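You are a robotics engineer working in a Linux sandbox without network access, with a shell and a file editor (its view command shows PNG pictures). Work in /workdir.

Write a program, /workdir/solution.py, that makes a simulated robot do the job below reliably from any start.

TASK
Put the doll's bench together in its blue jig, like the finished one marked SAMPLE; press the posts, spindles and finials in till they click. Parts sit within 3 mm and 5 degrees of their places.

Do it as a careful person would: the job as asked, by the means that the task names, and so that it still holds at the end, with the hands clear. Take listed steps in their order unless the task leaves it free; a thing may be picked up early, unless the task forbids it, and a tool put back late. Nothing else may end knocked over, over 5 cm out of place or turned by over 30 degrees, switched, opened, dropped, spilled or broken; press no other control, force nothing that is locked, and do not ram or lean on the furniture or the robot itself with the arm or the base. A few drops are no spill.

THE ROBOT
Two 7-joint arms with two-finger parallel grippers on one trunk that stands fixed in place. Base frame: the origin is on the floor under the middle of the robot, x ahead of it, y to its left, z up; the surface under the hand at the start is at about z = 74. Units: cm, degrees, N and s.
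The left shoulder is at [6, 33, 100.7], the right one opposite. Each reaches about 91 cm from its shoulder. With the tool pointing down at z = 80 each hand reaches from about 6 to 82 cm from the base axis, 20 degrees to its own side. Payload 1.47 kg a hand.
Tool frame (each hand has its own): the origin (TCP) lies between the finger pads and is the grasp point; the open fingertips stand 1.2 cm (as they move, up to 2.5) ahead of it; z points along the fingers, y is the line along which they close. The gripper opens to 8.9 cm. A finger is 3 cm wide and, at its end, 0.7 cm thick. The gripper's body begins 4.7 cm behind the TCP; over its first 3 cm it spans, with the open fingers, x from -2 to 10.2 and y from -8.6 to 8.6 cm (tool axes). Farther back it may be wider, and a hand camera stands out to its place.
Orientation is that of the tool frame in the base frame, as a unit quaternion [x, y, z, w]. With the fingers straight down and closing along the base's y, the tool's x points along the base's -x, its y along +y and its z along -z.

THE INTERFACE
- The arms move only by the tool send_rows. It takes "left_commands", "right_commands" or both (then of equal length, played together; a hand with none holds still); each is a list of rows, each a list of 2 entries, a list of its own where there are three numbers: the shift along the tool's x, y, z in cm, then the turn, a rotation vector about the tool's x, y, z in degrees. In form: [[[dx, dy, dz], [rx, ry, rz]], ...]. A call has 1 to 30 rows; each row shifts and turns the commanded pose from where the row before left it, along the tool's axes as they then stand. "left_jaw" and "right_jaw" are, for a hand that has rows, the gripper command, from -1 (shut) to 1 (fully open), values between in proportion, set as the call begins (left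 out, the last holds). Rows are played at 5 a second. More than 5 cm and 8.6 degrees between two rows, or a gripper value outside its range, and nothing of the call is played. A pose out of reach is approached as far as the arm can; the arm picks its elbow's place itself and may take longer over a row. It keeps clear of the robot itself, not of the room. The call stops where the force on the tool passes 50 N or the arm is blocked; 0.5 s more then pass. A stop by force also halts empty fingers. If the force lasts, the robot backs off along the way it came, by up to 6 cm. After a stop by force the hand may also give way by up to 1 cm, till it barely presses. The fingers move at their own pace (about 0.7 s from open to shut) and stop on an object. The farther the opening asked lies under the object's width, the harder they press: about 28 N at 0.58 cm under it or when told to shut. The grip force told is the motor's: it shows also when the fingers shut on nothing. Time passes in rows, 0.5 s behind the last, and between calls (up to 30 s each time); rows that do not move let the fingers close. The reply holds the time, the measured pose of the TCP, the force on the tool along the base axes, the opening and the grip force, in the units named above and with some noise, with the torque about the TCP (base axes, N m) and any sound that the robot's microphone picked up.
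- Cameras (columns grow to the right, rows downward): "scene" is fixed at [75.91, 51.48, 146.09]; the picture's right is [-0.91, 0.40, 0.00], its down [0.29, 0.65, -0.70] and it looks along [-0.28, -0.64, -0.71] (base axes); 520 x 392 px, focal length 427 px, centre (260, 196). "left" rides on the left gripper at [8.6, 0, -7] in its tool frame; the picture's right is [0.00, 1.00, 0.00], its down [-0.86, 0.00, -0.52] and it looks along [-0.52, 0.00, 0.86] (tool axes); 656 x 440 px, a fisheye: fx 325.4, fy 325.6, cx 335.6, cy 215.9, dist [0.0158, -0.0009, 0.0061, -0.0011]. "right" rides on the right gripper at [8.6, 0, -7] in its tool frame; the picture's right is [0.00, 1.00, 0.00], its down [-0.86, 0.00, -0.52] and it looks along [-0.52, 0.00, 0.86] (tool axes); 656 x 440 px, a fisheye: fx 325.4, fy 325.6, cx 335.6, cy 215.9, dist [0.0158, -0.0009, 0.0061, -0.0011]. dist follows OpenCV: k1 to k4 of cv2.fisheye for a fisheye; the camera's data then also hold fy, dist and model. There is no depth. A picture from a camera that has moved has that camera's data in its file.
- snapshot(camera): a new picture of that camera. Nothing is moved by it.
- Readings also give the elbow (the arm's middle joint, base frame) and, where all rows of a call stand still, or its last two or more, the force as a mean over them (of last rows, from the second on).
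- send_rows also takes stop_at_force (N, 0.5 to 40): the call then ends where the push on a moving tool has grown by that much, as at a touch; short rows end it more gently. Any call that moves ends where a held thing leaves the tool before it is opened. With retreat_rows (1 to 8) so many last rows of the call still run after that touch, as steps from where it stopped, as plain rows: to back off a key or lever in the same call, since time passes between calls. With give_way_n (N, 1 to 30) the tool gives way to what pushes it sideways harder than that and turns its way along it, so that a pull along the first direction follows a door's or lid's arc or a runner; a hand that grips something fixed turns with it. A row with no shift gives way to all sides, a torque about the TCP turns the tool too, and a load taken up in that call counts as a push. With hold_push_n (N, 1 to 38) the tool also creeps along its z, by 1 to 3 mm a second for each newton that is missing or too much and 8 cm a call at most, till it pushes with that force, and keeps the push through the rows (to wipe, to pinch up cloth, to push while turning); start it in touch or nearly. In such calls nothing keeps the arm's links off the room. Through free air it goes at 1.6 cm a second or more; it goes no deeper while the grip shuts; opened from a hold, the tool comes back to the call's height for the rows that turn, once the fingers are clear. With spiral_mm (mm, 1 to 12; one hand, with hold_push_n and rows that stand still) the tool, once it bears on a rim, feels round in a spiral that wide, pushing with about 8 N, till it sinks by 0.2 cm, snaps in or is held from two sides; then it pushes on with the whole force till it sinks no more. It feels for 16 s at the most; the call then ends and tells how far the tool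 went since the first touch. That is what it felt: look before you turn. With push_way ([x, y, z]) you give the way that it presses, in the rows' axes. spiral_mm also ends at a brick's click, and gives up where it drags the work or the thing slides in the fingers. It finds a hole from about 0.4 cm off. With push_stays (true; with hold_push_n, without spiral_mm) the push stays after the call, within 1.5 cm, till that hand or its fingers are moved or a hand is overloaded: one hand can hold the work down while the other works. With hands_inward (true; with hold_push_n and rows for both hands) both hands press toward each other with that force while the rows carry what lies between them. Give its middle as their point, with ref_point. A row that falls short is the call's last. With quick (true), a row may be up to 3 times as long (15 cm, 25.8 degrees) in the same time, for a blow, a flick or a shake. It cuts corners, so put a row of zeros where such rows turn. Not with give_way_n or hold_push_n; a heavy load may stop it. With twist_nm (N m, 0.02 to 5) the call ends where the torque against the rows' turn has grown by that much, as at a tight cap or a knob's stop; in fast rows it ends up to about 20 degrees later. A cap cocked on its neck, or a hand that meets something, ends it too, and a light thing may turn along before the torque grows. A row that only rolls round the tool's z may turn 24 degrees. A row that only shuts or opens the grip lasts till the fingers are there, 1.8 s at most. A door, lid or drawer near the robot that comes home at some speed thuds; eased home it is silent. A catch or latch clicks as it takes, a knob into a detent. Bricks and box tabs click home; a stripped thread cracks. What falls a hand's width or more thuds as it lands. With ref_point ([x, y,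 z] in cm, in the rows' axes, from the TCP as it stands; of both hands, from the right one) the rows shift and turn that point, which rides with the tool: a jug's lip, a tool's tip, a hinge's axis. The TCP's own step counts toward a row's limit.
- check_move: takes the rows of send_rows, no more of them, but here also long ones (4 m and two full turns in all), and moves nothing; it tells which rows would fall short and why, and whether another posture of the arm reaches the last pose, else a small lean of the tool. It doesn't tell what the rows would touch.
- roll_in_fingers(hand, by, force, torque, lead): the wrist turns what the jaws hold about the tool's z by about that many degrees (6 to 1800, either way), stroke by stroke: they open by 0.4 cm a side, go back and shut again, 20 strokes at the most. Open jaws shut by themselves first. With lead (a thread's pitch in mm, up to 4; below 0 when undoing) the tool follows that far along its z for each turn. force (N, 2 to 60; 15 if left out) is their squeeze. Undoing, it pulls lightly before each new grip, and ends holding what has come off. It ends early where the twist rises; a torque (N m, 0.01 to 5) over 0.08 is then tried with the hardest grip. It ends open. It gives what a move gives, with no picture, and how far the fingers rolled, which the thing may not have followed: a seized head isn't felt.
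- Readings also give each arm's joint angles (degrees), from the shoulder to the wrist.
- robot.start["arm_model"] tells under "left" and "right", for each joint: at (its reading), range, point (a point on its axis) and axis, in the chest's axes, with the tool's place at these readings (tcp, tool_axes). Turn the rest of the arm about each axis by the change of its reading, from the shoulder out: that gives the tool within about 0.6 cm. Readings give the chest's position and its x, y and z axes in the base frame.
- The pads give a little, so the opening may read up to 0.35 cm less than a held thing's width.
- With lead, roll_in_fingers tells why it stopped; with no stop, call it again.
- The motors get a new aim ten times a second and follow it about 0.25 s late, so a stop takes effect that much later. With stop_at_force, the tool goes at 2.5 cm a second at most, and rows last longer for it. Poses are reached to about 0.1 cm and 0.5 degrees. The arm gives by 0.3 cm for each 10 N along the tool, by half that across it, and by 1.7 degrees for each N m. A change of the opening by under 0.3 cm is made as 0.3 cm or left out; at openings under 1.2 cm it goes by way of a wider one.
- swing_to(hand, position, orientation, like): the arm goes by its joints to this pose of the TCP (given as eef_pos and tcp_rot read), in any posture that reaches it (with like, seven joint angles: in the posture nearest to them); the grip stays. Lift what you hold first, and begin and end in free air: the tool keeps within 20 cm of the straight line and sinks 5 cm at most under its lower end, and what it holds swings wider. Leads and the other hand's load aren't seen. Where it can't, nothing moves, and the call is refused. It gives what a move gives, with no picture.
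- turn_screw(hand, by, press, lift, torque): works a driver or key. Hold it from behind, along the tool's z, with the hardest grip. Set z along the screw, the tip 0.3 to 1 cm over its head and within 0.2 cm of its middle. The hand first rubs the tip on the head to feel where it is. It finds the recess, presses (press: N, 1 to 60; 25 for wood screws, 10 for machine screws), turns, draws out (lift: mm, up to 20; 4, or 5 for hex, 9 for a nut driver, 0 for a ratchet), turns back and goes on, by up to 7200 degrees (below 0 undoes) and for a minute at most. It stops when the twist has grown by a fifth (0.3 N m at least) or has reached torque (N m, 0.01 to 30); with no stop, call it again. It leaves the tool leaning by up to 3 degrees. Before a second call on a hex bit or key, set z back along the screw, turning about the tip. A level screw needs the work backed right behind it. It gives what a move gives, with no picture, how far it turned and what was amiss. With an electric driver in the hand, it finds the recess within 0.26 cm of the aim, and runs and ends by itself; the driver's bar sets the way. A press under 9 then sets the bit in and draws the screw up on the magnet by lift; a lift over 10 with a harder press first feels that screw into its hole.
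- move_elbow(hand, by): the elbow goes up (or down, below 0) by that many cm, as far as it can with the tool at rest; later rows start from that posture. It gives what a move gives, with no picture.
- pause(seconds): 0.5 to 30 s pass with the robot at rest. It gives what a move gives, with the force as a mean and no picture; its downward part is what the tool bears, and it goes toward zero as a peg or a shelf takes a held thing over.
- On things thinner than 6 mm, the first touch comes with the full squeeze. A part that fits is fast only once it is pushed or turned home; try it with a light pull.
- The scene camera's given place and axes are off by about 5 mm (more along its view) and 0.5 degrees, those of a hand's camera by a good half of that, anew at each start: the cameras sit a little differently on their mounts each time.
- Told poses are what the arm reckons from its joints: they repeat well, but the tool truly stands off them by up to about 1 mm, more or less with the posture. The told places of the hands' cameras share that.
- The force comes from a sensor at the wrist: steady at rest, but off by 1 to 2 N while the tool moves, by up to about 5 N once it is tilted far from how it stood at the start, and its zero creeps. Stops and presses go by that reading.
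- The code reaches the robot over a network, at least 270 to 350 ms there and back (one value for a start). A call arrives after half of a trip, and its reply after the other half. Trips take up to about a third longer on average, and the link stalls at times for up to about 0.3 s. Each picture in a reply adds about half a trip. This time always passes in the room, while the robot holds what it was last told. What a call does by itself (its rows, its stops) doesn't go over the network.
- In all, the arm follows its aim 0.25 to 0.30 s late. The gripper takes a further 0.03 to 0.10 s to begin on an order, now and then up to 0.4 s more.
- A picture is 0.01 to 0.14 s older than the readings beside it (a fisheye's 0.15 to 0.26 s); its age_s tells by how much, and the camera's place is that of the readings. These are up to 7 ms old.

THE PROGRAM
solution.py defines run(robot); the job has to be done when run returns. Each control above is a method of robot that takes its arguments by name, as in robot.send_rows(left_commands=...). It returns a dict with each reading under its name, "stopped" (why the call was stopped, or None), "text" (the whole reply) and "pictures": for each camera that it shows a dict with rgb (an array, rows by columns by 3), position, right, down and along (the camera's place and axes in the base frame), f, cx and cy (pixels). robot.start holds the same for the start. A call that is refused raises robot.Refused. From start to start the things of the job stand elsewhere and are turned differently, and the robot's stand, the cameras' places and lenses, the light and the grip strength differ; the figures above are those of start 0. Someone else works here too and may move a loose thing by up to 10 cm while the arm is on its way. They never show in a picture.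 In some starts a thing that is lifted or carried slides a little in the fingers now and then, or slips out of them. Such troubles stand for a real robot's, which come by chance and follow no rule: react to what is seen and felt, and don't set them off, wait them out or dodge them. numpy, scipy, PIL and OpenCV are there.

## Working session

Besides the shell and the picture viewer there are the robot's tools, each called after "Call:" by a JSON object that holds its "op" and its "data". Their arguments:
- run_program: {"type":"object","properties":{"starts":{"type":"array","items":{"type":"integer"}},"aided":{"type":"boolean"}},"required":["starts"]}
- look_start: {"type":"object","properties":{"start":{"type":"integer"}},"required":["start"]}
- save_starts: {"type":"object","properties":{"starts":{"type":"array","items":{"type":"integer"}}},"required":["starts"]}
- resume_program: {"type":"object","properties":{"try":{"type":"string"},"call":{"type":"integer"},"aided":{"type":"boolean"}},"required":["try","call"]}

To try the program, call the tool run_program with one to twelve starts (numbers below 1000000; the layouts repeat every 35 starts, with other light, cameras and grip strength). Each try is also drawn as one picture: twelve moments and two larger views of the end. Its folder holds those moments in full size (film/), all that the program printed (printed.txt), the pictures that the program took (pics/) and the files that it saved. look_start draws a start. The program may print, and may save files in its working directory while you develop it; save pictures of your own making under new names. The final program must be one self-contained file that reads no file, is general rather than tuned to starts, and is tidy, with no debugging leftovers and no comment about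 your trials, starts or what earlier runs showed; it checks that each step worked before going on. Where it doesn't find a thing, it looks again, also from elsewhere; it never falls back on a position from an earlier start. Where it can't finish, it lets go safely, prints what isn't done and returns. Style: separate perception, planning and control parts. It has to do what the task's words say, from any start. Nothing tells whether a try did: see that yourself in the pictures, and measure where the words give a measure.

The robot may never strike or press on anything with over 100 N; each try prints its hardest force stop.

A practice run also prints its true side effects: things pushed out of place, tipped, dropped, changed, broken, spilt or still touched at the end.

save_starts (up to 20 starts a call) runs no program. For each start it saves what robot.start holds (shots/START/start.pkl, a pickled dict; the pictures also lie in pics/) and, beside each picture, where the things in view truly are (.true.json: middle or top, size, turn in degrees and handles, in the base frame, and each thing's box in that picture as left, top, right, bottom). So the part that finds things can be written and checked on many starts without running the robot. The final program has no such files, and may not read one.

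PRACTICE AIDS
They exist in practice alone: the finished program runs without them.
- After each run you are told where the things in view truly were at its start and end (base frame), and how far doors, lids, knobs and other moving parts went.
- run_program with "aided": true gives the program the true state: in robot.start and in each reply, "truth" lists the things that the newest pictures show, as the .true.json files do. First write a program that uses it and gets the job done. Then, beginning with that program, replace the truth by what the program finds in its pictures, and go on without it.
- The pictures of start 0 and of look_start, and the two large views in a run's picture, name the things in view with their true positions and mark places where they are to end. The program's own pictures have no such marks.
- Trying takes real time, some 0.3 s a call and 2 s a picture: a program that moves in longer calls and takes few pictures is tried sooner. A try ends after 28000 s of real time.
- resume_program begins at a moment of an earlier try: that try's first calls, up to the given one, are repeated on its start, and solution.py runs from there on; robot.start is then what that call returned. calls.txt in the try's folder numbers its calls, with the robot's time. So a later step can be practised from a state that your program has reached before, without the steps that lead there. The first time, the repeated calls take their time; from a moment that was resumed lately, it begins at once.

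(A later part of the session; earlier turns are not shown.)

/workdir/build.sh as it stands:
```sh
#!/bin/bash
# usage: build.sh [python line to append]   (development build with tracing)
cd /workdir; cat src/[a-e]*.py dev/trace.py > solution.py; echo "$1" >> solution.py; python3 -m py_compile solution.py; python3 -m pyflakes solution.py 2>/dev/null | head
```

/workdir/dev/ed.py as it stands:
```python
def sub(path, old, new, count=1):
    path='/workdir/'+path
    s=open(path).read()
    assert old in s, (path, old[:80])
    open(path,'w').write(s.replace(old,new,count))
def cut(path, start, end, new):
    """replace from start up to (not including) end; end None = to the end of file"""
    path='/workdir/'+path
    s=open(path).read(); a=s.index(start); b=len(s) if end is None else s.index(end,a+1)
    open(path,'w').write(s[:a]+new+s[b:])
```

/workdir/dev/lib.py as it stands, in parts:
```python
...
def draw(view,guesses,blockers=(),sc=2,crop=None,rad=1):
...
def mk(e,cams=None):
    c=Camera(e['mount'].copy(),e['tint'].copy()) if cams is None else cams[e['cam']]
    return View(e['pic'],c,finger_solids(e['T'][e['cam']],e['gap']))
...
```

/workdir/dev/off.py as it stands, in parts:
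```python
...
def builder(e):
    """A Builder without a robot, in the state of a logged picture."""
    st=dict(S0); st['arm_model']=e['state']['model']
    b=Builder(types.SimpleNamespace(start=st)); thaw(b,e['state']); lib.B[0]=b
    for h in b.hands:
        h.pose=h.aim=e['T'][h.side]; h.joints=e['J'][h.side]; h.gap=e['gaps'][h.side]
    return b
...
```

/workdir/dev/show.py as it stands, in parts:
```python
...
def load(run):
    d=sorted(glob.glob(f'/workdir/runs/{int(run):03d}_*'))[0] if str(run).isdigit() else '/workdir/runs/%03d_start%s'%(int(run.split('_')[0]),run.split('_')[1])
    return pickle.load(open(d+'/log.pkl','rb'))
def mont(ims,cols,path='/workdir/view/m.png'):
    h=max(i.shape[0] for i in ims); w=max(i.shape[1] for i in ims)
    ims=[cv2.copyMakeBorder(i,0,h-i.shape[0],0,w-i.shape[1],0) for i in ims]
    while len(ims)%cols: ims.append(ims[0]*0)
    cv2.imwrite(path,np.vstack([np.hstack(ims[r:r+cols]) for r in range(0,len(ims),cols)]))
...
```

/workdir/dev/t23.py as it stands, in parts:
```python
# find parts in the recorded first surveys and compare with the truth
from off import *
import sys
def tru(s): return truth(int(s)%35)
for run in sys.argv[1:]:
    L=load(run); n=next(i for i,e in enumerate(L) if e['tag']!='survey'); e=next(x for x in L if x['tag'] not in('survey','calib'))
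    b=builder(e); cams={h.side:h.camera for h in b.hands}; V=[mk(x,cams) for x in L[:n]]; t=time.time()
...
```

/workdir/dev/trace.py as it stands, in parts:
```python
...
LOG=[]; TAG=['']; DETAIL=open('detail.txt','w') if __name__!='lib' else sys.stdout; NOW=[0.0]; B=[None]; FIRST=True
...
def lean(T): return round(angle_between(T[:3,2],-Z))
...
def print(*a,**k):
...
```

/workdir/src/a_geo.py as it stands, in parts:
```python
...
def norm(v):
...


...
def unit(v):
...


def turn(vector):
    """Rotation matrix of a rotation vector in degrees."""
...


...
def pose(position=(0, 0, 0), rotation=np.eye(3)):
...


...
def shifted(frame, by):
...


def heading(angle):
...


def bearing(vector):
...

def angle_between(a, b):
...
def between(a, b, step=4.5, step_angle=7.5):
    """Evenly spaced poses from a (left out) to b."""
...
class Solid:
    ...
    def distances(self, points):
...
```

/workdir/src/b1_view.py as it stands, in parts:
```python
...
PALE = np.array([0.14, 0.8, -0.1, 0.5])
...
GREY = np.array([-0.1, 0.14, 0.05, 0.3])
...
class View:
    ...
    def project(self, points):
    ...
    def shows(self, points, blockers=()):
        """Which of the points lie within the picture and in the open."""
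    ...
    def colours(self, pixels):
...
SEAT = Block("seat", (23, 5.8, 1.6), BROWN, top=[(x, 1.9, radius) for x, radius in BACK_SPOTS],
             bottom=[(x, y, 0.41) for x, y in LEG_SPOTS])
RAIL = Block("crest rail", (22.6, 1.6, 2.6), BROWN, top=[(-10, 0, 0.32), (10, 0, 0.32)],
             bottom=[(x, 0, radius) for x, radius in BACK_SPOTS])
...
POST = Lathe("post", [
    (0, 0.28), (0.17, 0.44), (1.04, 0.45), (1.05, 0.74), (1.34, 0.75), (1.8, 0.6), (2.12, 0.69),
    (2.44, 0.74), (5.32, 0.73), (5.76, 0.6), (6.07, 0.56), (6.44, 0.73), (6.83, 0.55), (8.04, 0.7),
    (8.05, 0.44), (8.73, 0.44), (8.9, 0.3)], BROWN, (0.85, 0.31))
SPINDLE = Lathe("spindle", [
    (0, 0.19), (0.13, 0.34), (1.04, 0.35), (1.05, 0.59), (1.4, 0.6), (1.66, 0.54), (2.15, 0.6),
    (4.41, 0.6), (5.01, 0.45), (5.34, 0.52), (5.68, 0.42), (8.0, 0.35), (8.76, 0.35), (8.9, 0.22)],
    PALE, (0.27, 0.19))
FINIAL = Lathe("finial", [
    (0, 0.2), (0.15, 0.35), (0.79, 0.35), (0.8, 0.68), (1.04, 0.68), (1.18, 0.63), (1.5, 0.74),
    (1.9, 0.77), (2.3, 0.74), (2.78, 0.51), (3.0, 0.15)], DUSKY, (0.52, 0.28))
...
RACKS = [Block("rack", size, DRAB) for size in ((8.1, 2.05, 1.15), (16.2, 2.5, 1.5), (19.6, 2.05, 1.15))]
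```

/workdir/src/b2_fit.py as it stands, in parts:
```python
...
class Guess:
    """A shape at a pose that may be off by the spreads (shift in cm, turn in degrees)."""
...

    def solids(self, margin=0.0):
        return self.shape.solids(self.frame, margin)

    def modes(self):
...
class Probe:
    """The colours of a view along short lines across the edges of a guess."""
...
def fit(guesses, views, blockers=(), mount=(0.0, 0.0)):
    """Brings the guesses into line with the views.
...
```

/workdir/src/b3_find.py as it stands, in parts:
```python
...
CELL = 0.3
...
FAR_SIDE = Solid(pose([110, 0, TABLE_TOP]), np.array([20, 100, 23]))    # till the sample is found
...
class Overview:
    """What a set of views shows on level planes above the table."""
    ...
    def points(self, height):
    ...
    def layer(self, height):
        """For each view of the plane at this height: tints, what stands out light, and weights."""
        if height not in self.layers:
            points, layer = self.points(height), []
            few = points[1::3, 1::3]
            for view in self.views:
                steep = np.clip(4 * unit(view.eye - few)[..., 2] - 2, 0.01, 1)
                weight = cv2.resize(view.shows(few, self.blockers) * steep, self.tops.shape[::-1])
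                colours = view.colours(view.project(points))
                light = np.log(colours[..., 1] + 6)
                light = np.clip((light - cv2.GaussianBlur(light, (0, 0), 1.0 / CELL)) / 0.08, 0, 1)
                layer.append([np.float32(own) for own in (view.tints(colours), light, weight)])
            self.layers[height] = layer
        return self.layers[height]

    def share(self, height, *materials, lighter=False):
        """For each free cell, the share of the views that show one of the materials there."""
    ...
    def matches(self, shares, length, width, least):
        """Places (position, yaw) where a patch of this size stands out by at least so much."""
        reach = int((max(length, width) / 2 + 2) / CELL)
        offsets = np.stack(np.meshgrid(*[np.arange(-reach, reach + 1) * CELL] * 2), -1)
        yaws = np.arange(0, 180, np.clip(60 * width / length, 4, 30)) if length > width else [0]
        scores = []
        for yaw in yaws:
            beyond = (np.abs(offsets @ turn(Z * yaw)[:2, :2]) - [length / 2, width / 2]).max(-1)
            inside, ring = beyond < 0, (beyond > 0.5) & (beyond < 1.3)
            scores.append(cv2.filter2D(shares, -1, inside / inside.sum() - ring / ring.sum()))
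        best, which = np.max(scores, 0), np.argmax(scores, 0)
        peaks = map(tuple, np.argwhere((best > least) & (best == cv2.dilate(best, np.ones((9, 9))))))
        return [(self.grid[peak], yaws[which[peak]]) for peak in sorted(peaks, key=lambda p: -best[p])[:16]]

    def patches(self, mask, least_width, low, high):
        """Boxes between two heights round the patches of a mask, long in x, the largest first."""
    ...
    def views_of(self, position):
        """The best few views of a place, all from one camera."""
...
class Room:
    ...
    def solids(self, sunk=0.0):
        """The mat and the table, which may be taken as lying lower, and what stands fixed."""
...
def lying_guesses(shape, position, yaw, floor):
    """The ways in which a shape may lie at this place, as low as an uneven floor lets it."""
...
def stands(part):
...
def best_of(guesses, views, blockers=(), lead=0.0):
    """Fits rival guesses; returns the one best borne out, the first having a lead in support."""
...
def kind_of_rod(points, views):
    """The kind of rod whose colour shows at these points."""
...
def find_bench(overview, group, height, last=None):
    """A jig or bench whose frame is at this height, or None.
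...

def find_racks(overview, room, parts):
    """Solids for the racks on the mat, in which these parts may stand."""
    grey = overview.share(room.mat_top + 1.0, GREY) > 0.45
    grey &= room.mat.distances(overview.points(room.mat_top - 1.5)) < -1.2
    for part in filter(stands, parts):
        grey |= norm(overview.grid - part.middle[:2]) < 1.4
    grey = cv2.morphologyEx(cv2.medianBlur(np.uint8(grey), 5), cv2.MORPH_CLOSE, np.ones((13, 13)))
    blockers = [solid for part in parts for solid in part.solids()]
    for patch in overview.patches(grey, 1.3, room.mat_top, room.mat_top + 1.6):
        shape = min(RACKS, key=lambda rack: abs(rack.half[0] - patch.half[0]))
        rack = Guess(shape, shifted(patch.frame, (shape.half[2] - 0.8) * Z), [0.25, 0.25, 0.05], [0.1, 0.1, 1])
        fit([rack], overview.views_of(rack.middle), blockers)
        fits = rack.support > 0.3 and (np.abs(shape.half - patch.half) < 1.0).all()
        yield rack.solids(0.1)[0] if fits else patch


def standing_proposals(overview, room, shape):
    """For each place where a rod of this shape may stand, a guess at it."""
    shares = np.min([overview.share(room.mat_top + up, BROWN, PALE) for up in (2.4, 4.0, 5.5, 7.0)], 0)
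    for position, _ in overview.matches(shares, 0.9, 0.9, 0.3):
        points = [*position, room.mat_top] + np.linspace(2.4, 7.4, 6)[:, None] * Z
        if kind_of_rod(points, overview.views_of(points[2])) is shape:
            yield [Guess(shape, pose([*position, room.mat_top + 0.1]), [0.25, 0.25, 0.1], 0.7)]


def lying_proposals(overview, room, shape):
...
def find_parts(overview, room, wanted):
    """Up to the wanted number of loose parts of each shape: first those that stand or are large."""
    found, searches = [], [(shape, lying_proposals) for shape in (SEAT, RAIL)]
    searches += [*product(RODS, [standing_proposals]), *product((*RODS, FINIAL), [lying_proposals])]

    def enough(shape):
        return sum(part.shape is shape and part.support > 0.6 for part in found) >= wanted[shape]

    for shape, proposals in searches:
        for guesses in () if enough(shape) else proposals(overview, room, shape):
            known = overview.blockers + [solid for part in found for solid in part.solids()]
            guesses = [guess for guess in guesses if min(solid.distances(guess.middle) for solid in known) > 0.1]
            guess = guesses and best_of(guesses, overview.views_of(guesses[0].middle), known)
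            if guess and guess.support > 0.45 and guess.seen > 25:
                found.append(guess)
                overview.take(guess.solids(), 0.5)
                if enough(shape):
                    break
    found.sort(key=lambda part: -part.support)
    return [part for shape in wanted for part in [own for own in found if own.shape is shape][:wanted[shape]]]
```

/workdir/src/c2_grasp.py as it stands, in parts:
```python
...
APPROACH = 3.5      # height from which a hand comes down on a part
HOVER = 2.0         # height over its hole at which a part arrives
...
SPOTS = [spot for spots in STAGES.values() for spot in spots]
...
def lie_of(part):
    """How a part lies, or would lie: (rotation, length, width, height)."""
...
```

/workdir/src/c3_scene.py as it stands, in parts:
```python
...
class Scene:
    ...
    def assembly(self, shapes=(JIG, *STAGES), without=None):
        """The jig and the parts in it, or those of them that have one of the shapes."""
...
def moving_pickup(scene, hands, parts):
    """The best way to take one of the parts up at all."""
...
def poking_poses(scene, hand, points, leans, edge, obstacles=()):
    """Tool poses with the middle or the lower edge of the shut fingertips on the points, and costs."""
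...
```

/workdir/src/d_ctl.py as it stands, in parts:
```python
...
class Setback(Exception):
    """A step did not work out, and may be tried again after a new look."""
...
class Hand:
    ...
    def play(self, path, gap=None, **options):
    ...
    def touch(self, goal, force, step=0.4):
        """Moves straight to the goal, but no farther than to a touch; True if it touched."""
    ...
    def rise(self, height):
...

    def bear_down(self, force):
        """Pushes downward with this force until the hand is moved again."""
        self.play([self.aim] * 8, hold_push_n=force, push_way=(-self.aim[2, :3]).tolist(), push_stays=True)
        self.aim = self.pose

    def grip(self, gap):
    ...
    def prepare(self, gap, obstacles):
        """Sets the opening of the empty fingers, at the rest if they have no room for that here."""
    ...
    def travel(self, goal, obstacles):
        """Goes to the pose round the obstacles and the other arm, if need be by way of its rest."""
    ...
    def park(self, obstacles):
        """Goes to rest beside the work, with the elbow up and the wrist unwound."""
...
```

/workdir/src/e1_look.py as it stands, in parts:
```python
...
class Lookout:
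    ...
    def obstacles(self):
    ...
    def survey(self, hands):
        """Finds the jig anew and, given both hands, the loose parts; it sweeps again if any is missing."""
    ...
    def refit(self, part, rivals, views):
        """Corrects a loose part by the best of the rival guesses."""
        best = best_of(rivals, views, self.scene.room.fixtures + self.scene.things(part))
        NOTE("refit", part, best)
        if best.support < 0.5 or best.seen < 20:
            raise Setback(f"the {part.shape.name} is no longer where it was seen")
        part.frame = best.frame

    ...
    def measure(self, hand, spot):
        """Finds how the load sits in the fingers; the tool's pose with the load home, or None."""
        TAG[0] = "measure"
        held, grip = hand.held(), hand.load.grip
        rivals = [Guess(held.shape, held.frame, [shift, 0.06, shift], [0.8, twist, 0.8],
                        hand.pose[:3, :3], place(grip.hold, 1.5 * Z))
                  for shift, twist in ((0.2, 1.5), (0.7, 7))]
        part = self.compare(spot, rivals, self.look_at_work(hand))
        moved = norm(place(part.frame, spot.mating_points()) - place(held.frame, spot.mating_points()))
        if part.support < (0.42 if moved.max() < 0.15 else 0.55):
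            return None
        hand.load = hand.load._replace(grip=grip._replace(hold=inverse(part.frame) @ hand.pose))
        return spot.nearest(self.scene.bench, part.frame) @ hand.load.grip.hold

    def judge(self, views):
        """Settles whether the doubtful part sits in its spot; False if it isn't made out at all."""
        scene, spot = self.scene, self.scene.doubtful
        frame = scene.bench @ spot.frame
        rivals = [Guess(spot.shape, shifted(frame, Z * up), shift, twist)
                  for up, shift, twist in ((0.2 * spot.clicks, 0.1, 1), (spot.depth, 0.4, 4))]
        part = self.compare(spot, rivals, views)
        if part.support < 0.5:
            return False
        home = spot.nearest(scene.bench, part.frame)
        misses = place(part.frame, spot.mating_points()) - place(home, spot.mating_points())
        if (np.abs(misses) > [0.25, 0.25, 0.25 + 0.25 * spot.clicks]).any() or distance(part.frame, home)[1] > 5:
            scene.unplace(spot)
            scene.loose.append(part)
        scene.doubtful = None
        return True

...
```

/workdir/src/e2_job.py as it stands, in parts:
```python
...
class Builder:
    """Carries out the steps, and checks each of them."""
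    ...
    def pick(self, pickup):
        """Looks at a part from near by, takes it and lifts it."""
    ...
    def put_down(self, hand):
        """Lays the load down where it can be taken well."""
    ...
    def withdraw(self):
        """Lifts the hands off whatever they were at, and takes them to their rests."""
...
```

```bash
cd /workdir/dev && python3 - <<'E'
from ed import *
cut('src/b3_find.py','def find_racks','def standing_proposals','''def find_racks(overview, room, parts):
    """Solids for the racks on the mat, in which these parts may stand."""
    standing = np.array([part.middle for part in parts if stands(part)]).reshape(-1, 3)
    grey = overview.share(room.mat_top + 1.0, GREY) > 0.45
    grey &= room.mat.distances(overview.points(room.mat_top - 1.5)) < -1.2
    grey &= cv2.dilate(overview.tops, np.ones((5, 5))) == 0
    for middle in standing:
        grey |= norm(overview.grid - middle[:2]) < 1.4
    grey = cv2.morphologyEx(cv2.medianBlur(np.uint8(grey), 5), cv2.MORPH_CLOSE, np.ones((13, 13)))
    for patch in overview.patches(grey, 1.3, room.mat_top, room.mat_top + 1.6):
        shape = min(RACKS, key=lambda rack: abs(rack.half[0] - patch.half[0]))
        rods = standing[patch.distances(standing) < 4]
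        frame = shifted(patch.frame, (shape.half[2] - 0.8) * Z)
        if abs(shape.half[0] - patch.half[0]) > 1.0:
            yield patch
        elif len(rods) > 1 and norm(rods.mean(0) - frame[:3, 3])[..., None] < 4.1:
            along = np.linalg.svd(rods - rods.mean(0))[2][0]
            yield shape.solids(pose([*rods.mean(0)[:2], frame[2, 3]], turn(Z * bearing(along))), 0.15)[0]
        else:
            rack = Guess(shape, frame, [0.25, 0.25, 0.05], [0.1, 0.1, 1])
            fit([rack], overview.views_of(rack.middle))
            yield rack.solids(0.15)[0] if rack.support > 0.3 else patch


''')
sub('src/b3_find.py','norm(rods.mean(0) - frame[:3, 3])[..., None] < 4.1','norm((rods.mean(0) - frame[:3, 3])[:2]) < 1.5')
E
python3 t23.py 24_47 24_52 24_57 24_64 24_68 23_29 23_33 2>&1 | tail -20; cat > t24.py <<'E'
# later surveys: what is found
from off import *
import sys
for arg in sys.argv[1:]:
    run,which=arg.split(':'); L=load(run); groups=[]
    for i,e in enumerate(L):
        if e['tag']=='survey':
            if i and L[i-1]['tag']=='survey' and not(e['cam']=='left' and L[i-1]['cam']=='right'): groups[-1].append(i)
            else: groups.append([i])
    for w in eval(which):
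        g=groups[w]; b=builder(L[g[-1]]); cams={h.side:h.camera for h in b.hands}; s=b.scene
        if not any(f.half[2]>5 for f in s.room.fixtures): s.room.fixtures.append(FAR_SIDE)
        V=[mk(L[k],cams) for k in g]; t=time.time()
        wanted=Counter(x.shape for x in SPOTS if x not in s.placed); wanted.subtract(h.load.shape for h in b.hands if h.load)
        bench=find_bench(Overview(V),s.assembly(),s.bench[2,3],s.bench)
        P=find_parts(Overview(V,bench.solids()+s.room.fixtures),s.room,wanted)
        print(run,w,'t%.0f'%(time.time()-t),'%d/%d'%(len(P),sum(wanted.values())),' | '.join('%s %s %d %.2f'%(p.shape.name[:4],p.middle.round(1),angle_between(p.frame[:3,2],Z),p.support) for p in P if not stands(p)),flush=True)
E
python3 t24.py '24_52:[3,-3,-1]' '24_57:[1,2,-1]' '24_47:[1,-1]' '24_46:[3,-1]' '23_5:[-1]'
```

```text
24_47 t12 15 worst 0.18 least sup 0.70 [([73.0, -34.3], [19.6, 2.0, 1.2]), ([60.1, 17.5], [16.2, 2.5, 1.5]), ([60.1, -33.0], [8.1, 2.0, 1.2]), ([73.0, 17.9], [8.1, 2.0, 1.2])]
24_52 t10 15 worst 0.12 least sup 0.76 [([97.1, 11.3], [26.4, 10.4, 3.2]), ([72.9, -19.3], [19.6, 2.0, 1.2]), ([60.0, 32.6], [16.2, 2.5, 1.5]), ([73.0, 33.0], [8.1, 2.0, 1.2]), ([59.9, -18.0], [8.1, 2.0, 1.2])]
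24_57 t10 15 worst 0.25 least sup 0.75 [([73.0, -19.4], [19.6, 2.0, 1.2]), ([60.0, 32.6], [16.2, 2.5, 1.5]), ([73.0, 33.0], [8.1, 2.0, 1.2]), ([60.0, -18.1], [8.1, 2.0, 1.2])]
24_64 t10 15 worst 0.15 least sup 0.66 [([68.0, -24.3], [19.6, 2.0, 1.2]), ([55.0, 27.6], [16.2, 2.5, 1.5]), ([55.0, -23.0], [8.1, 2.0, 1.2]), ([68.0, 27.9], [8.1, 2.0, 1.2])]
24_68 t8 15 worst 0.15 least sup 0.65 [([91.0, 15.7], [26.4, 10.4, 3.2]), ([67.9, -14.3], [19.6, 2.0, 1.2]), ([55.0, 37.6], [16.2, 2.5, 1.5]), ([68.0, 38.1], [8.1, 2.0, 1.2]), ([54.9, -13.0], [8.1, 2.0, 1.2])]
23_29 t9 15 worst 0.26 least sup 0.79 [([68.0, -24.4], [19.6, 2.0, 1.2]), ([55.1, 27.5], [16.2, 2.5, 1.5]), ([68.1, 27.8], [8.1, 2.0, 1.2]), ([55.0, -22.5], [8.1, 2.0, 1.2])]
23_33 t8 15 worst 0.22 least sup 0.62 [([91.1, 15.6], [26.4, 10.4, 3.2]), ([68.0, -14.3], [19.6, 2.0, 1.2]), ([55.0, 37.6], [16.2, 2.5, 1.5]), ([68.0, 38.0], [8.1, 2.0, 1.2]), ([55.0, -13.0], [8.1, 2.0, 1.2])]
24_52 3 t14 3/4 cres [66.1 35.2 76.3] 0 0.99 | fini [ 65.5 -31.6  75.7] 89 0.98 | fini [ 66.4 -22.2  75.6] 90 0.87
24_52 -3 t15 3/4 cres [66.1 35.2 76.3] 0 0.98 | fini [ 65.5 -31.5  75.7] 90 0.88 | fini [ 66.4 -22.2  75.6] 89 0.88
24_52 -1 t13 3/4 cres [66.1 35.2 76.3] 0 0.89 | fini [ 65.5 -31.5  75.7] 89 0.91 | fini [ 66.4 -22.3  75.7] 89 0.76
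24_57 1 t15 5/5 spin [85.7 -2.8 75.2] 89 0.46 | cres [79.1 -3.1 76.3] 0 0.93 | fini [ 75.1 -32.4  75.8] 90 0.93 | fini [85.7 -8.  75.6] 54 0.89
24_57 2 t15 3/5 cres [79.2 -3.  76.3] 1 0.77 | fini [85.1 -7.7 75.8] 90 0.98 | fini [ 75.2 -32.2  75.7] 90 0.93
24_57 -1 t15 3/5 cres [79.1 -3.1 76.3] 0 0.91 | fini [ 75.2 -32.3  75.8] 90 0.92 | fini [85.6 -7.7 75.6] 54 0.85
24_47 1 t8 14/15 seat [ 47.8 -16.6  75.5] 4 0.89 | fini [ 57.  -34.8  75.7] 90 0.78 | fini [ 66.2 -22.7  75.7] 89 0.74
24_47 -1 t10 2/3 fini [ 56.9 -34.8  75.5] 90 0.86 | fini [ 66.2 -22.7  75.5] 90 0.80
24_46 3 t39 2/2 fini [ 57.2 -22.6  75.5] 89 0.73 | fini [89.4 12.2 75. ] 90 0.52
24_46 -1 t50 2/2 fini [ 57.2 -22.6  75.7] 90 0.85 | fini [89.4 12.3 75. ] 90 0.54
23_5 -1 t5 5/5 cres [78.9  9.3 76.2] 0 0.98 | fini [ 43.2 -13.2  74.7] 89 0.97 | fini [ 50.2 -27.6  75.7] 90 0.74
```

```bash
cd /workdir/dev && cat >> off.py <<'E'
def surveys(L):
    groups=[]
    for i,e in enumerate(L):
        if e['tag']=='survey':
            if i and L[i-1]['tag']=='survey' and not(e['cam']=='left' and L[i-1]['cam']=='right'): groups[-1].append(i)
            else: groups.append([i])
    return groups
def overview(run,w):
    L=load(run); g=surveys(L)[w]; b=builder(L[g[-1]]); cams={h.side:h.camera for h in b.hands}; s=b.scene
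    V=[mk(L[k],cams) for k in g]; bench=find_bench(Overview(V),s.assembly(),s.bench[2,3],s.bench); s.bench=bench.frame
    return b,Overview(V,bench.solids()+s.room.fixtures)
def mosaic(o,z):
    pts=o.points(z); acc=0; W=0
    for v,(t,l,w) in zip(o.views,o.layer(z)): w=w.astype(float)**6+1e-9*v.shows(pts); acc=acc+w[...,None]*v.colours(v.project(pts)); W=W+w[...,None]
    return (acc/(W+1e-12)).astype(np.uint8)[::-1,:,::-1].copy()
def grey(a): return cv2.cvtColor((np.clip(a,0,1)[::-1]*255).astype(np.uint8),cv2.COLOR_GRAY2BGR)
def zoom(v,p,r=45,sc=3):
    u=v.project(np.array([p],float))[0]; im=cv2.getRectSubPix(v.image[...,::-1].astype(np.uint8),(2*r,2*r),tuple(map(float,u)))
    return cv2.resize(im,None,fx=sc,fy=sc,interpolation=cv2.INTER_CUBIC)
E
cat > t25.py <<'E'
from off import *
ims=[]
for run,w,lv in (('24_52',-1,-0.4),('24_57',-1,0.4)):
    b,o=overview(run,w); z=b.scene.room.mat_top+lv; sh=o.share(z,PALE,lighter=True)
    ims+=[mosaic(o,z),grey(sh)]
    for p,yaw in o.matches(sh,8.9,1.1,0.2)[:6]:
        pts=[*p,z]+np.linspace(-3,3,7)[:,None]*heading(yaw); k=kind_of_rod(pts,o.views_of(pts[3]))
        g=best_of(lying_guesses(SPINDLE,p,yaw,b.scene.room.floor),o.views_of(pts[3]),o.blockers)
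        print(run,p.round(1),round(yaw),k.name,'%.2f n%d'%(g.support,g.seen))
mont(ims,4)
E
python3 t25.py
```

```text
24_52 [ 61.7 -53.9] 0 spindle 0.36 n313
24_52 [ 91.1 -53.9] 0 spindle 0.36 n165
24_52 [ 95.6 -53.9] 0 spindle 0.38 n159
24_52 [ 67.1 -53.9] 0 spindle 0.37 n304
24_52 [86.  41.5] 89 spindle 0.37 n395
24_52 [ 64.1 -53.9] 0 spindle 0.36 n306
24_57 [102.5   6.4] 89 spindle 0.47 n139
24_57 [102.8  12.1] 89 spindle 0.47 n150
24_57 [105.8   7.6] 89 post 0.44 n119
24_57 [80.3 -6.8] 104 post 0.26 n235
24_57 [79.7 -4.4] 104 post 0.42 n232
24_57 [79.1 -1.7] 104 post 0.25 n244
```

View /workdir/view/m.png

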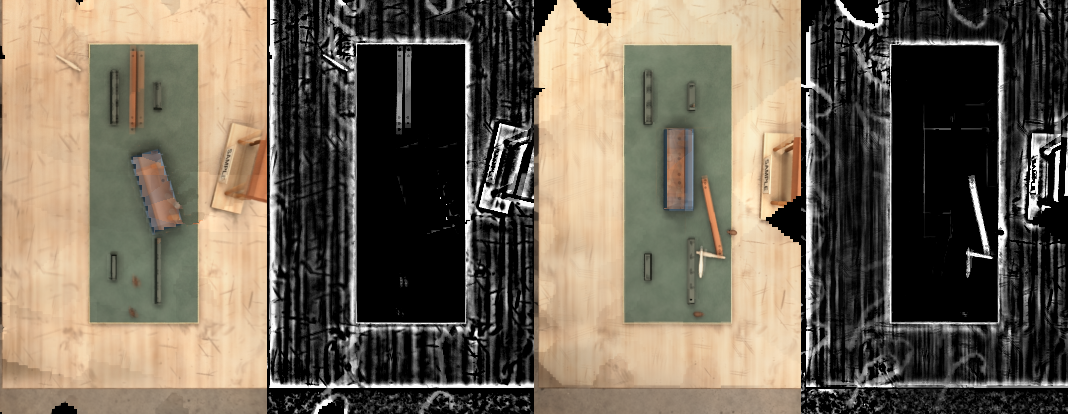

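```bash
cd /workdir/dev && python3 - <<'E'
from ed import *
sub('src/b3_find.py','''                light = np.log(colours[..., 1] + 6)
                light = np.clip((light - cv2.GaussianBlur(light, (0, 0), 1.0 / CELL)) / 0.08, 0, 1)
''','''                ridges = cv2.morphologyEx(np.log(colours[..., 1] + 6), cv2.MORPH_TOPHAT, np.ones((6, 6)))
                light = np.clip(ridges / 0.12 - 0.2, 0, 1)
''')
E
python3 t25.py; python3 t24.py '24_52:[3,-3,-1]' '24_57:[1,2,-1]'
```

```text
24_52 [105.8 -54.2] 0 spindle 0.49 n214
24_52 [95.3 13.9] 74 spindle 0.48 n181
24_52 [81.5 49. ] 0 spindle 0.39 n483
24_52 [ 53.6 -53.9] 0 spindle 0.35 n324
24_52 [78.2 49. ] 0 spindle 0.38 n480
24_52 [ 48.8 -53.9] 0 spindle 0.41 n278
24_57 [105.8   7.6] 89 post 0.44 n119
24_57 [102.8  12.1] 89 spindle 0.47 n150
24_57 [102.5   6.4] 89 spindle 0.47 n139
24_57 [105.8  11.2] 89 post 0.36 n151
24_57 [78.5  0.7] 104 post 0.25 n283
24_57 [80.3 -7.1] 104 post 0.25 n236
24_52 3 t7 4/4 spin [54.3 -1.6 75.7] 89 0.73 | cres [66.1 35.2 76.3] 0 0.99 | fini [ 65.5 -31.6  75.7] 89 0.98 | fini [ 66.4 -22.2  75.6] 90 0.87
24_52 -3 t15 4/4 spin [46.6 43.2 74.6] 89 0.47 | cres [66.1 35.2 76.3] 0 0.98 | fini [ 65.5 -31.5  75.7] 90 0.88 | fini [ 66.4 -22.2  75.6] 89 0.88
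24_52 -1 t16 4/4 spin [46.4 43.2 74.7] 89 0.59 | cres [66.1 35.2 76.3] 0 0.89 | fini [ 65.5 -31.5  75.7] 89 0.91 | fini [ 66.4 -22.3  75.7] 89 0.76
24_57 1 t7 5/5 spin [ 78.5 -16.1  75.7] 90 0.64 | cres [79.1 -3.1 76.3] 0 0.93 | fini [ 75.1 -32.4  75.8] 90 0.93 | fini [85.7 -8.  75.6] 54 0.86
24_57 2 t7 5/5 spin [ 78.8 -14.5  75.7] 89 0.90 | spin [ 76.  -16.9  76.2] 80 0.82 | cres [79.2 -3.  76.3] 1 0.77 | fini [85.1 -7.7 75.8] 90 0.98 | fini [ 75.2 -32.2  75.7] 90 0.93
24_57 -1 t15 5/5 spin [ 78.8 -14.5  75.6] 89 0.84 | spin [ 75.9 -16.9  76.2] 80 0.51 | cres [79.1 -3.1 76.3] 0 0.91 | fini [ 75.2 -32.3  75.8] 90 0.92 | fini [85.6 -7.7 75.6] 54 0.85
```

View /workdir/view/m.png

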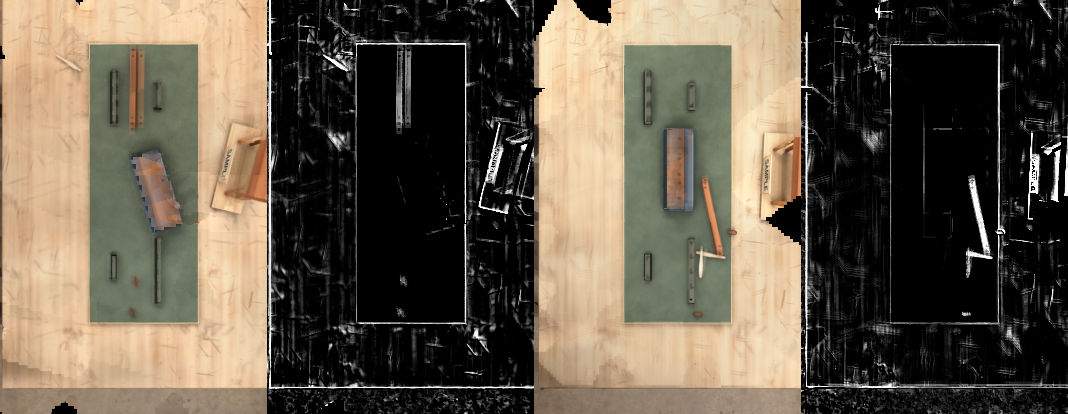

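```bash
cd /workdir/dev && python3 - <<'E'
from ed import *
sub('src/b3_find.py','''            beyond = (np.abs(offsets @ turn(Z * yaw)[:2, :2]) - [length / 2, width / 2]).max(-1)
            inside, ring = beyond < 0, (beyond > 0.5) & (beyond < 1.3)
            scores.append(cv2.filter2D(shares, -1, inside / inside.sum() - ring / ring.sum()))
''','''            beyond = np.abs(offsets @ turn(Z * yaw)[:2, :2]) - [length / 2, width / 2]
            inside, ring = beyond.max(-1) < 0, np.abs(beyond.max(-1) - 0.9) < 0.4
            ends = ring & (beyond[..., 1] < 0)
            kernel = inside / inside.sum() - 0.55 * ring / ring.sum() - 0.45 * ends / ends.sum()
            scores.append(cv2.filter2D(shares, -1, kernel))
''')
E
cat > t26.py <<'E'
from off import *
ims=[]
for w in (-3,-2,-1):
    b,o=overview('24_52',w); z=b.scene.room.mat_top-0.4; sh=o.share(z,PALE,lighter=True)
    for p,yaw in o.matches(sh,8.9,1.1,0.25)[:4]:
        V=o.views_of(np.array([*p,z])); g=best_of(lying_guesses(SPINDLE,p,yaw,b.scene.room.floor),V,o.blockers)
        print(w,p.round(1),round(yaw),'%.2f n%d'%(g.support,g.seen))
        if norm(p-[46.5,43])<3:
            for v in V:
                pr=Probe(v,g,[],2.5)
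                if len(pr.points):
                    off,s=pr.matches(1.0); print('   n',len(s),'near %.2f'%(np.abs(off)<1).mean(),np.percentile(s,[10,25,50,75]).round(2),'dist %.0f'%norm(v.eye-g.middle))
                    if w==-3: ims.append(draw(v,[g],sc=4,crop=(330,330)))
mont(ims,3)
E
python3 t26.py
```

```text
-3 [47. 43.] 148 0.48 n236
   n 146 near 0.58 [0.04 0.13 0.29 0.37] dist 33
   n 90 near 0.83 [0.17 0.24 0.34 0.45] dist 39
-3 [94.4 15.4] 96 0.39 n300
-3 [94.4 11.5] 67 0.52 n242
-3 [93.8 -0.8] 171 0.50 n158
-2 [47.3 42.7] 148 0.44 n462
   n 144 near 0.63 [0.03 0.07 0.23 0.31] dist 33
   n 158 near 0.76 [0.02 0.08 0.29 0.41] dist 37
   n 160 near 0.70 [0.05 0.17 0.3  0.46] dist 47
-2 [ 31.7 -54.2] 0 0.40 n148
-2 [97.1  1.3] 126 0.33 n231
-2 [45.8 20.2] 119 0.15 n468
-1 [46.7 43. ] 148 0.59 n377
   n 148 near 0.67 [0.14 0.27 0.34 0.38] dist 32
   n 147 near 0.60 [0.22 0.27 0.34 0.42] dist 37
   n 81 near 0.62 [0.23 0.28 0.38 0.43] dist 40
-1 [93.8 -0.8] 171 0.53 n160
-1 [95.3 13.9] 74 0.48 n181
-1 [94.7 11.8] 74 0.58 n153
```

View /workdir/view/m.png

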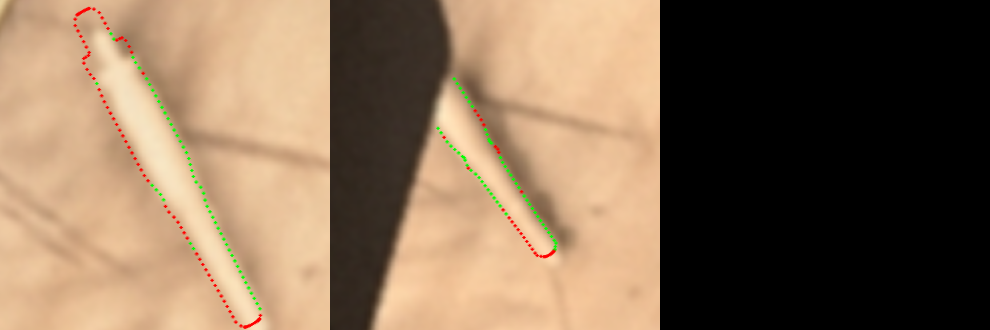

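```bash
cd /workdir/dev && python3 - <<'E'
from ed import *
sub('src/b2_fit.py','''    def solids(self, margin=0.0):
        return self.shape.solids(self.frame, margin)
''','''    def borne_out(self, least):
        """Whether it has this much support; the faint edges of a pale part need less."""
        return self.seen > 20 and self.support > least - 0.08 * (self.shape is SPINDLE)

    def solids(self, margin=0.0):
        return self.shape.solids(self.frame, margin)
''')
sub('src/b3_find.py','if guess and guess.support > 0.45 and guess.seen > 25:','if guess and guess.borne_out(0.47):')
sub('src/e1_look.py','if best.support < 0.5 or best.seen < 20:','if not best.borne_out(0.48):')
sub('src/e1_look.py','if part.support < (0.42 if moved.max() < 0.15 else 0.55):','if not part.borne_out(0.45 if moved.max() < 0.15 else 0.57):')
sub('src/e1_look.py','''        if part.support < 0.5:
            return False''','''        if not part.borne_out(0.5):
            return False''')
sub('src/d_ctl.py','''    def bear_down(self, force):
        """Pushes downward with this force until the hand is moved again."""
        self.play([self.aim] * 8, hold_push_n=force, push_way=(-self.aim[2, :3]).tolist(), push_stays=True)
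        self.aim = self.pose
''','''    def bear_down(self, force, shift=np.zeros(3)):
        """Pushes downward with this force, through a level shift and until the hand is moved again."""
        path = [self.aim] * 7 + between(self.aim, shifted(self.aim, shift), 0.6)
        stopped = self.play(path, hold_push_n=force, push_way=(-self.aim[2, :3]).tolist(), push_stays=True)
        self.aim = self.pose
        if stopped:
            raise Setback(f"the {self.side} hand was stopped: {stopped}")
''')
E
cat > exp_drag.py <<'E'

def tru(robot,name,near):
    T=robot.snapshot(camera='scene').get('truth') or []
    T=[t for t in T if name in t['name']]
    if not T: return None
    t=min(T,key=lambda t:norm(np.array(t['centre'])-near)); return (t['centre'],t['yaw'],t['tilt'])
def experiment(robot,b):
    s=b.scene; b.withdraw(); b.lookout.survey(b.hands)
    def drag(part,name,off,shift,leans,force=5):
        lie=lie_of(part); a=part.frame[:3,:3]@lie[0][0]; c=np.cross(Z,a); sh=a*shift[0]+c*shift[1]
        top=part.middle+a*off+Z*(lie[3]/2+0.2); best=None
        for h in b.hands:
            P,C=poking_poses(s,h,[top+Z*0.2],leans,True); k=C.argmin()
            if best is None or C[k]<best[0]: best=(C[k],h,P[k])
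        cost,h,T=best
        if not np.isfinite(cost): print('no pose',name); return
        t0=tru(robot,name,part.middle); b.park(h.other); h.prepare(0,s.obstacles()); h.travel(shifted(T,HOVER*Z),s.obstacles())
        felt=h.touch(shifted(T,-1.0*Z),2.5,0.2); p0=h.pose[:3,3]; h.bear_down(force,sh); p1=h.pose[:3,3]; F=h.force; h.rise(APPROACH); b.park(h)
        t1=tru(robot,name,part.middle+sh)
        print(name,'lean',lean(T),'x.shift %.1f'%(T[:3,0]@unit(sh)),'asked',sh.round(1),'tool',(p1-p0).round(1),F.round(1),t0,'->',t1)
        if t1: part.frame=shifted(part.frame,np.array(t1[0])-part.middle)
    get=lambda shape:[p for p in s.loose if p.shape is shape]
    def attempt(f,*a):
        try: f(*a)
        except Setback as e: print('Setback',e); b.withdraw()
    attempt(drag,get(SEAT)[0],'seat',0,(-5,0),[0])
    attempt(drag,get(RAIL)[0],'rail',0,(5,0),[30,45])
    f=sorted(get(FINIAL),key=lambda p:p.middle[2])
    attempt(drag,f[0],'finial',0,(4,0),[0],4)
    attempt(drag,f[1],'finial',0,(0,4),[0],4)
    for shape,name in ((SPINDLE,'spindle'),(POST,'post')):
        p=moving_pickup(s,b.hands,get(shape)); b.pick(p); b.put_down(p.hand); part=s.loose[-1]; b.park(p.hand)
        print('laid',part.middle.round(1),bearing(part.frame[:3,2]),tru(robot,name,part.middle))
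        attempt(b.lookout.study,p.hand,part)
        attempt(drag,part,name,-1.5 if shape is SPINDLE else 0,(5,0),[0] if shape is SPINDLE else [30],4)
    r=get(RAIL)[0]; a=r.frame[:3,0]
    attempt(drag,r,'rail',0,(0,3*np.sign(-np.cross(Z,a)[0])),[60],6)
def run(robot):
    b=B[0]=Builder(robot)
    try: experiment(robot,b)
    except Exception: traceback.print_exc(file=sys.stdout)
    pickle.dump(LOG,open('log.pkl','wb'))
E
cd .. && ./build.sh "$(cat dev/exp_drag.py)"
```

```text
(no output)
```

Call:
{"op": "run_program", "data": {"starts": [5], "aided": true}}

```text
start 5: the program ran to its end; ended at 408 s after 151 calls; force stops 0; side effects: none; picture: runs/025_start5/film.png
truly, at the start (base frame, cm): blue leg jig middle [63.7, 5.8, 76.7], turned -88.0 degrees; doll bench leg middle [55.0, 34.2, 79.4], turned -90.0 degrees; doll bench leg middle [55.0, 29.8, 79.4], turned -90.0 degrees; doll bench leg middle [55.0, 25.4, 79.4], turned -90.0 degrees; doll bench leg middle [55.0, 21.0, 79.4], turned -90.0 degrees; doll bench seat middle [48.7, 7.0, 75.8], turned 65.0 degrees; crest rail middle [78.9, 9.3, 76.3], turned -70.0 degrees; pale back spindle middle [68.0, -15.5, 79.6], turned -90.0 degrees; pale back spindle middle [68.0, -19.9, 79.6], turned -90.0 degrees; pale back spindle middle [68.0, -24.3, 79.6], turned -90.0 degrees; pale back spindle middle [68.0, -28.7, 79.6], turned -90.0 degrees; pale back spindle middle [68.0, -33.1, 79.6], turned -90.0 degrees; thick back post middle [68.0, 31.0, 79.6], turned -90.0 degrees; thick back post middle [68.0, 25.0, 79.6], turned -90.0 degrees; acorn finial middle [43.1, -13.2, 74.7], turned -175.0 degrees; acorn finial middle [50.2, -27.7, 75.7], turned 38.0 degrees
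truly, at the end (base frame, cm): blue leg jig middle [63.7, 5.8, 76.7], turned -88.0 degrees; doll bench leg middle [55.0, 34.2, 79.4], turned -90.0 degrees; doll bench leg middle [55.0, 29.8, 79.4], turned -90.0 degrees; doll bench leg middle [55.0, 25.4, 79.4], turned -90.0 degrees; doll bench leg middle [55.0, 21.0, 79.4], turned -90.0 degrees; doll bench seat middle [48.7, 7.0, 75.8], turned 65.0 degrees; crest rail middle [78.9, 9.3, 76.3], turned -70.0 degrees; pale back spindle middle [68.0, -15.5, 79.6], turned -90.0 degrees; pale back spindle middle [68.0, -19.9, 79.6], turned -90.0 degrees; pale back spindle middle [57.8, -11.8, 75.6], turned -89.0 degrees; pale back spindle middle [68.0, -28.7, 79.6], turned -90.0 degrees; pale back spindle middle [68.0, -33.1, 79.6], turned -90.0 degrees; thick back post middle [68.0, 31.0, 79.6], turned -90.0 degrees; thick back post middle [38.2, -29.7, 74.7], turned 46.0 degrees; acorn finial middle [43.3, -13.3, 74.8], turned -175.0 degrees; acorn finial middle [51.2, -29.0, 75.8], turned -49.0 degrees
t200 #24 seat lean 0 x.shift 0.1 asked [-2.1 -4.5 -0. ] tool [-2.1 -4.5 -0. ] [0.7 1.5 3.3] ([48.7, 7.0, 75.8], 65.0, 0) -> ([48.7, 7.0, 75.8], 65.0, 0)
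t226 #24 rail lean 30 x.shift 0.1 asked [-1.7  4.7  0. ] tool [-1.6  4.4 -0. ] [ 0.3 -2.9  5.6] ([78.9, 9.3, 76.3], -70.0, 0) -> ([78.9, 9.3, 76.3], -70.0, 0)
t246 #24 finial lean 0 x.shift 0.2 asked [-0.4  4.  -0. ] tool [-0.4  4.  -0.5] [-0.3 -0.5  0.2] ([43.1, -13.2, 74.7], -175.0, 90) -> ([43.3, -13.3, 74.8], -175.0, 90)
t262 #24 finial lean 0 x.shift 0.6 asked [ 2.3 -3.2  0. ] tool [ 2.4 -3.3 -0.3] [-0.3  0.1 -0.1] ([50.2, -27.7, 75.7], 38.0, 90) -> ([51.2, -29.0, 75.8], -49.0, 90)
t298 #25 laid [ 58.  -12.   75.6] 180.0 ([57.9, -11.9, 75.6], -90.0, 90)
t331 #27 spindle lean 0 x.shift -0.9 asked [-5.  0. -0.] tool [-5.   0.  -0.3] [0.2 0.  0.7] ([57.9, -11.9, 75.6], -90.0, 90) -> ([57.8, -11.8, 75.6], -89.0, 90)
t367 #28 laid [ 38.  -30.   74.7] 135.0 ([38.0, -29.9, 74.8], 44.0, 90)
t408 #30 post lean 30 x.shift -0.6 asked [-3.5  3.6  0. ] tool [-3.5  3.6 -0.3] [-0.3 -0.1 -0.5] ([38.0, -29.9, 74.8], 44.0, 90) -> ([38.2, -29.7, 74.7], 46.0, 90)
t408 #30 no pose rail
```

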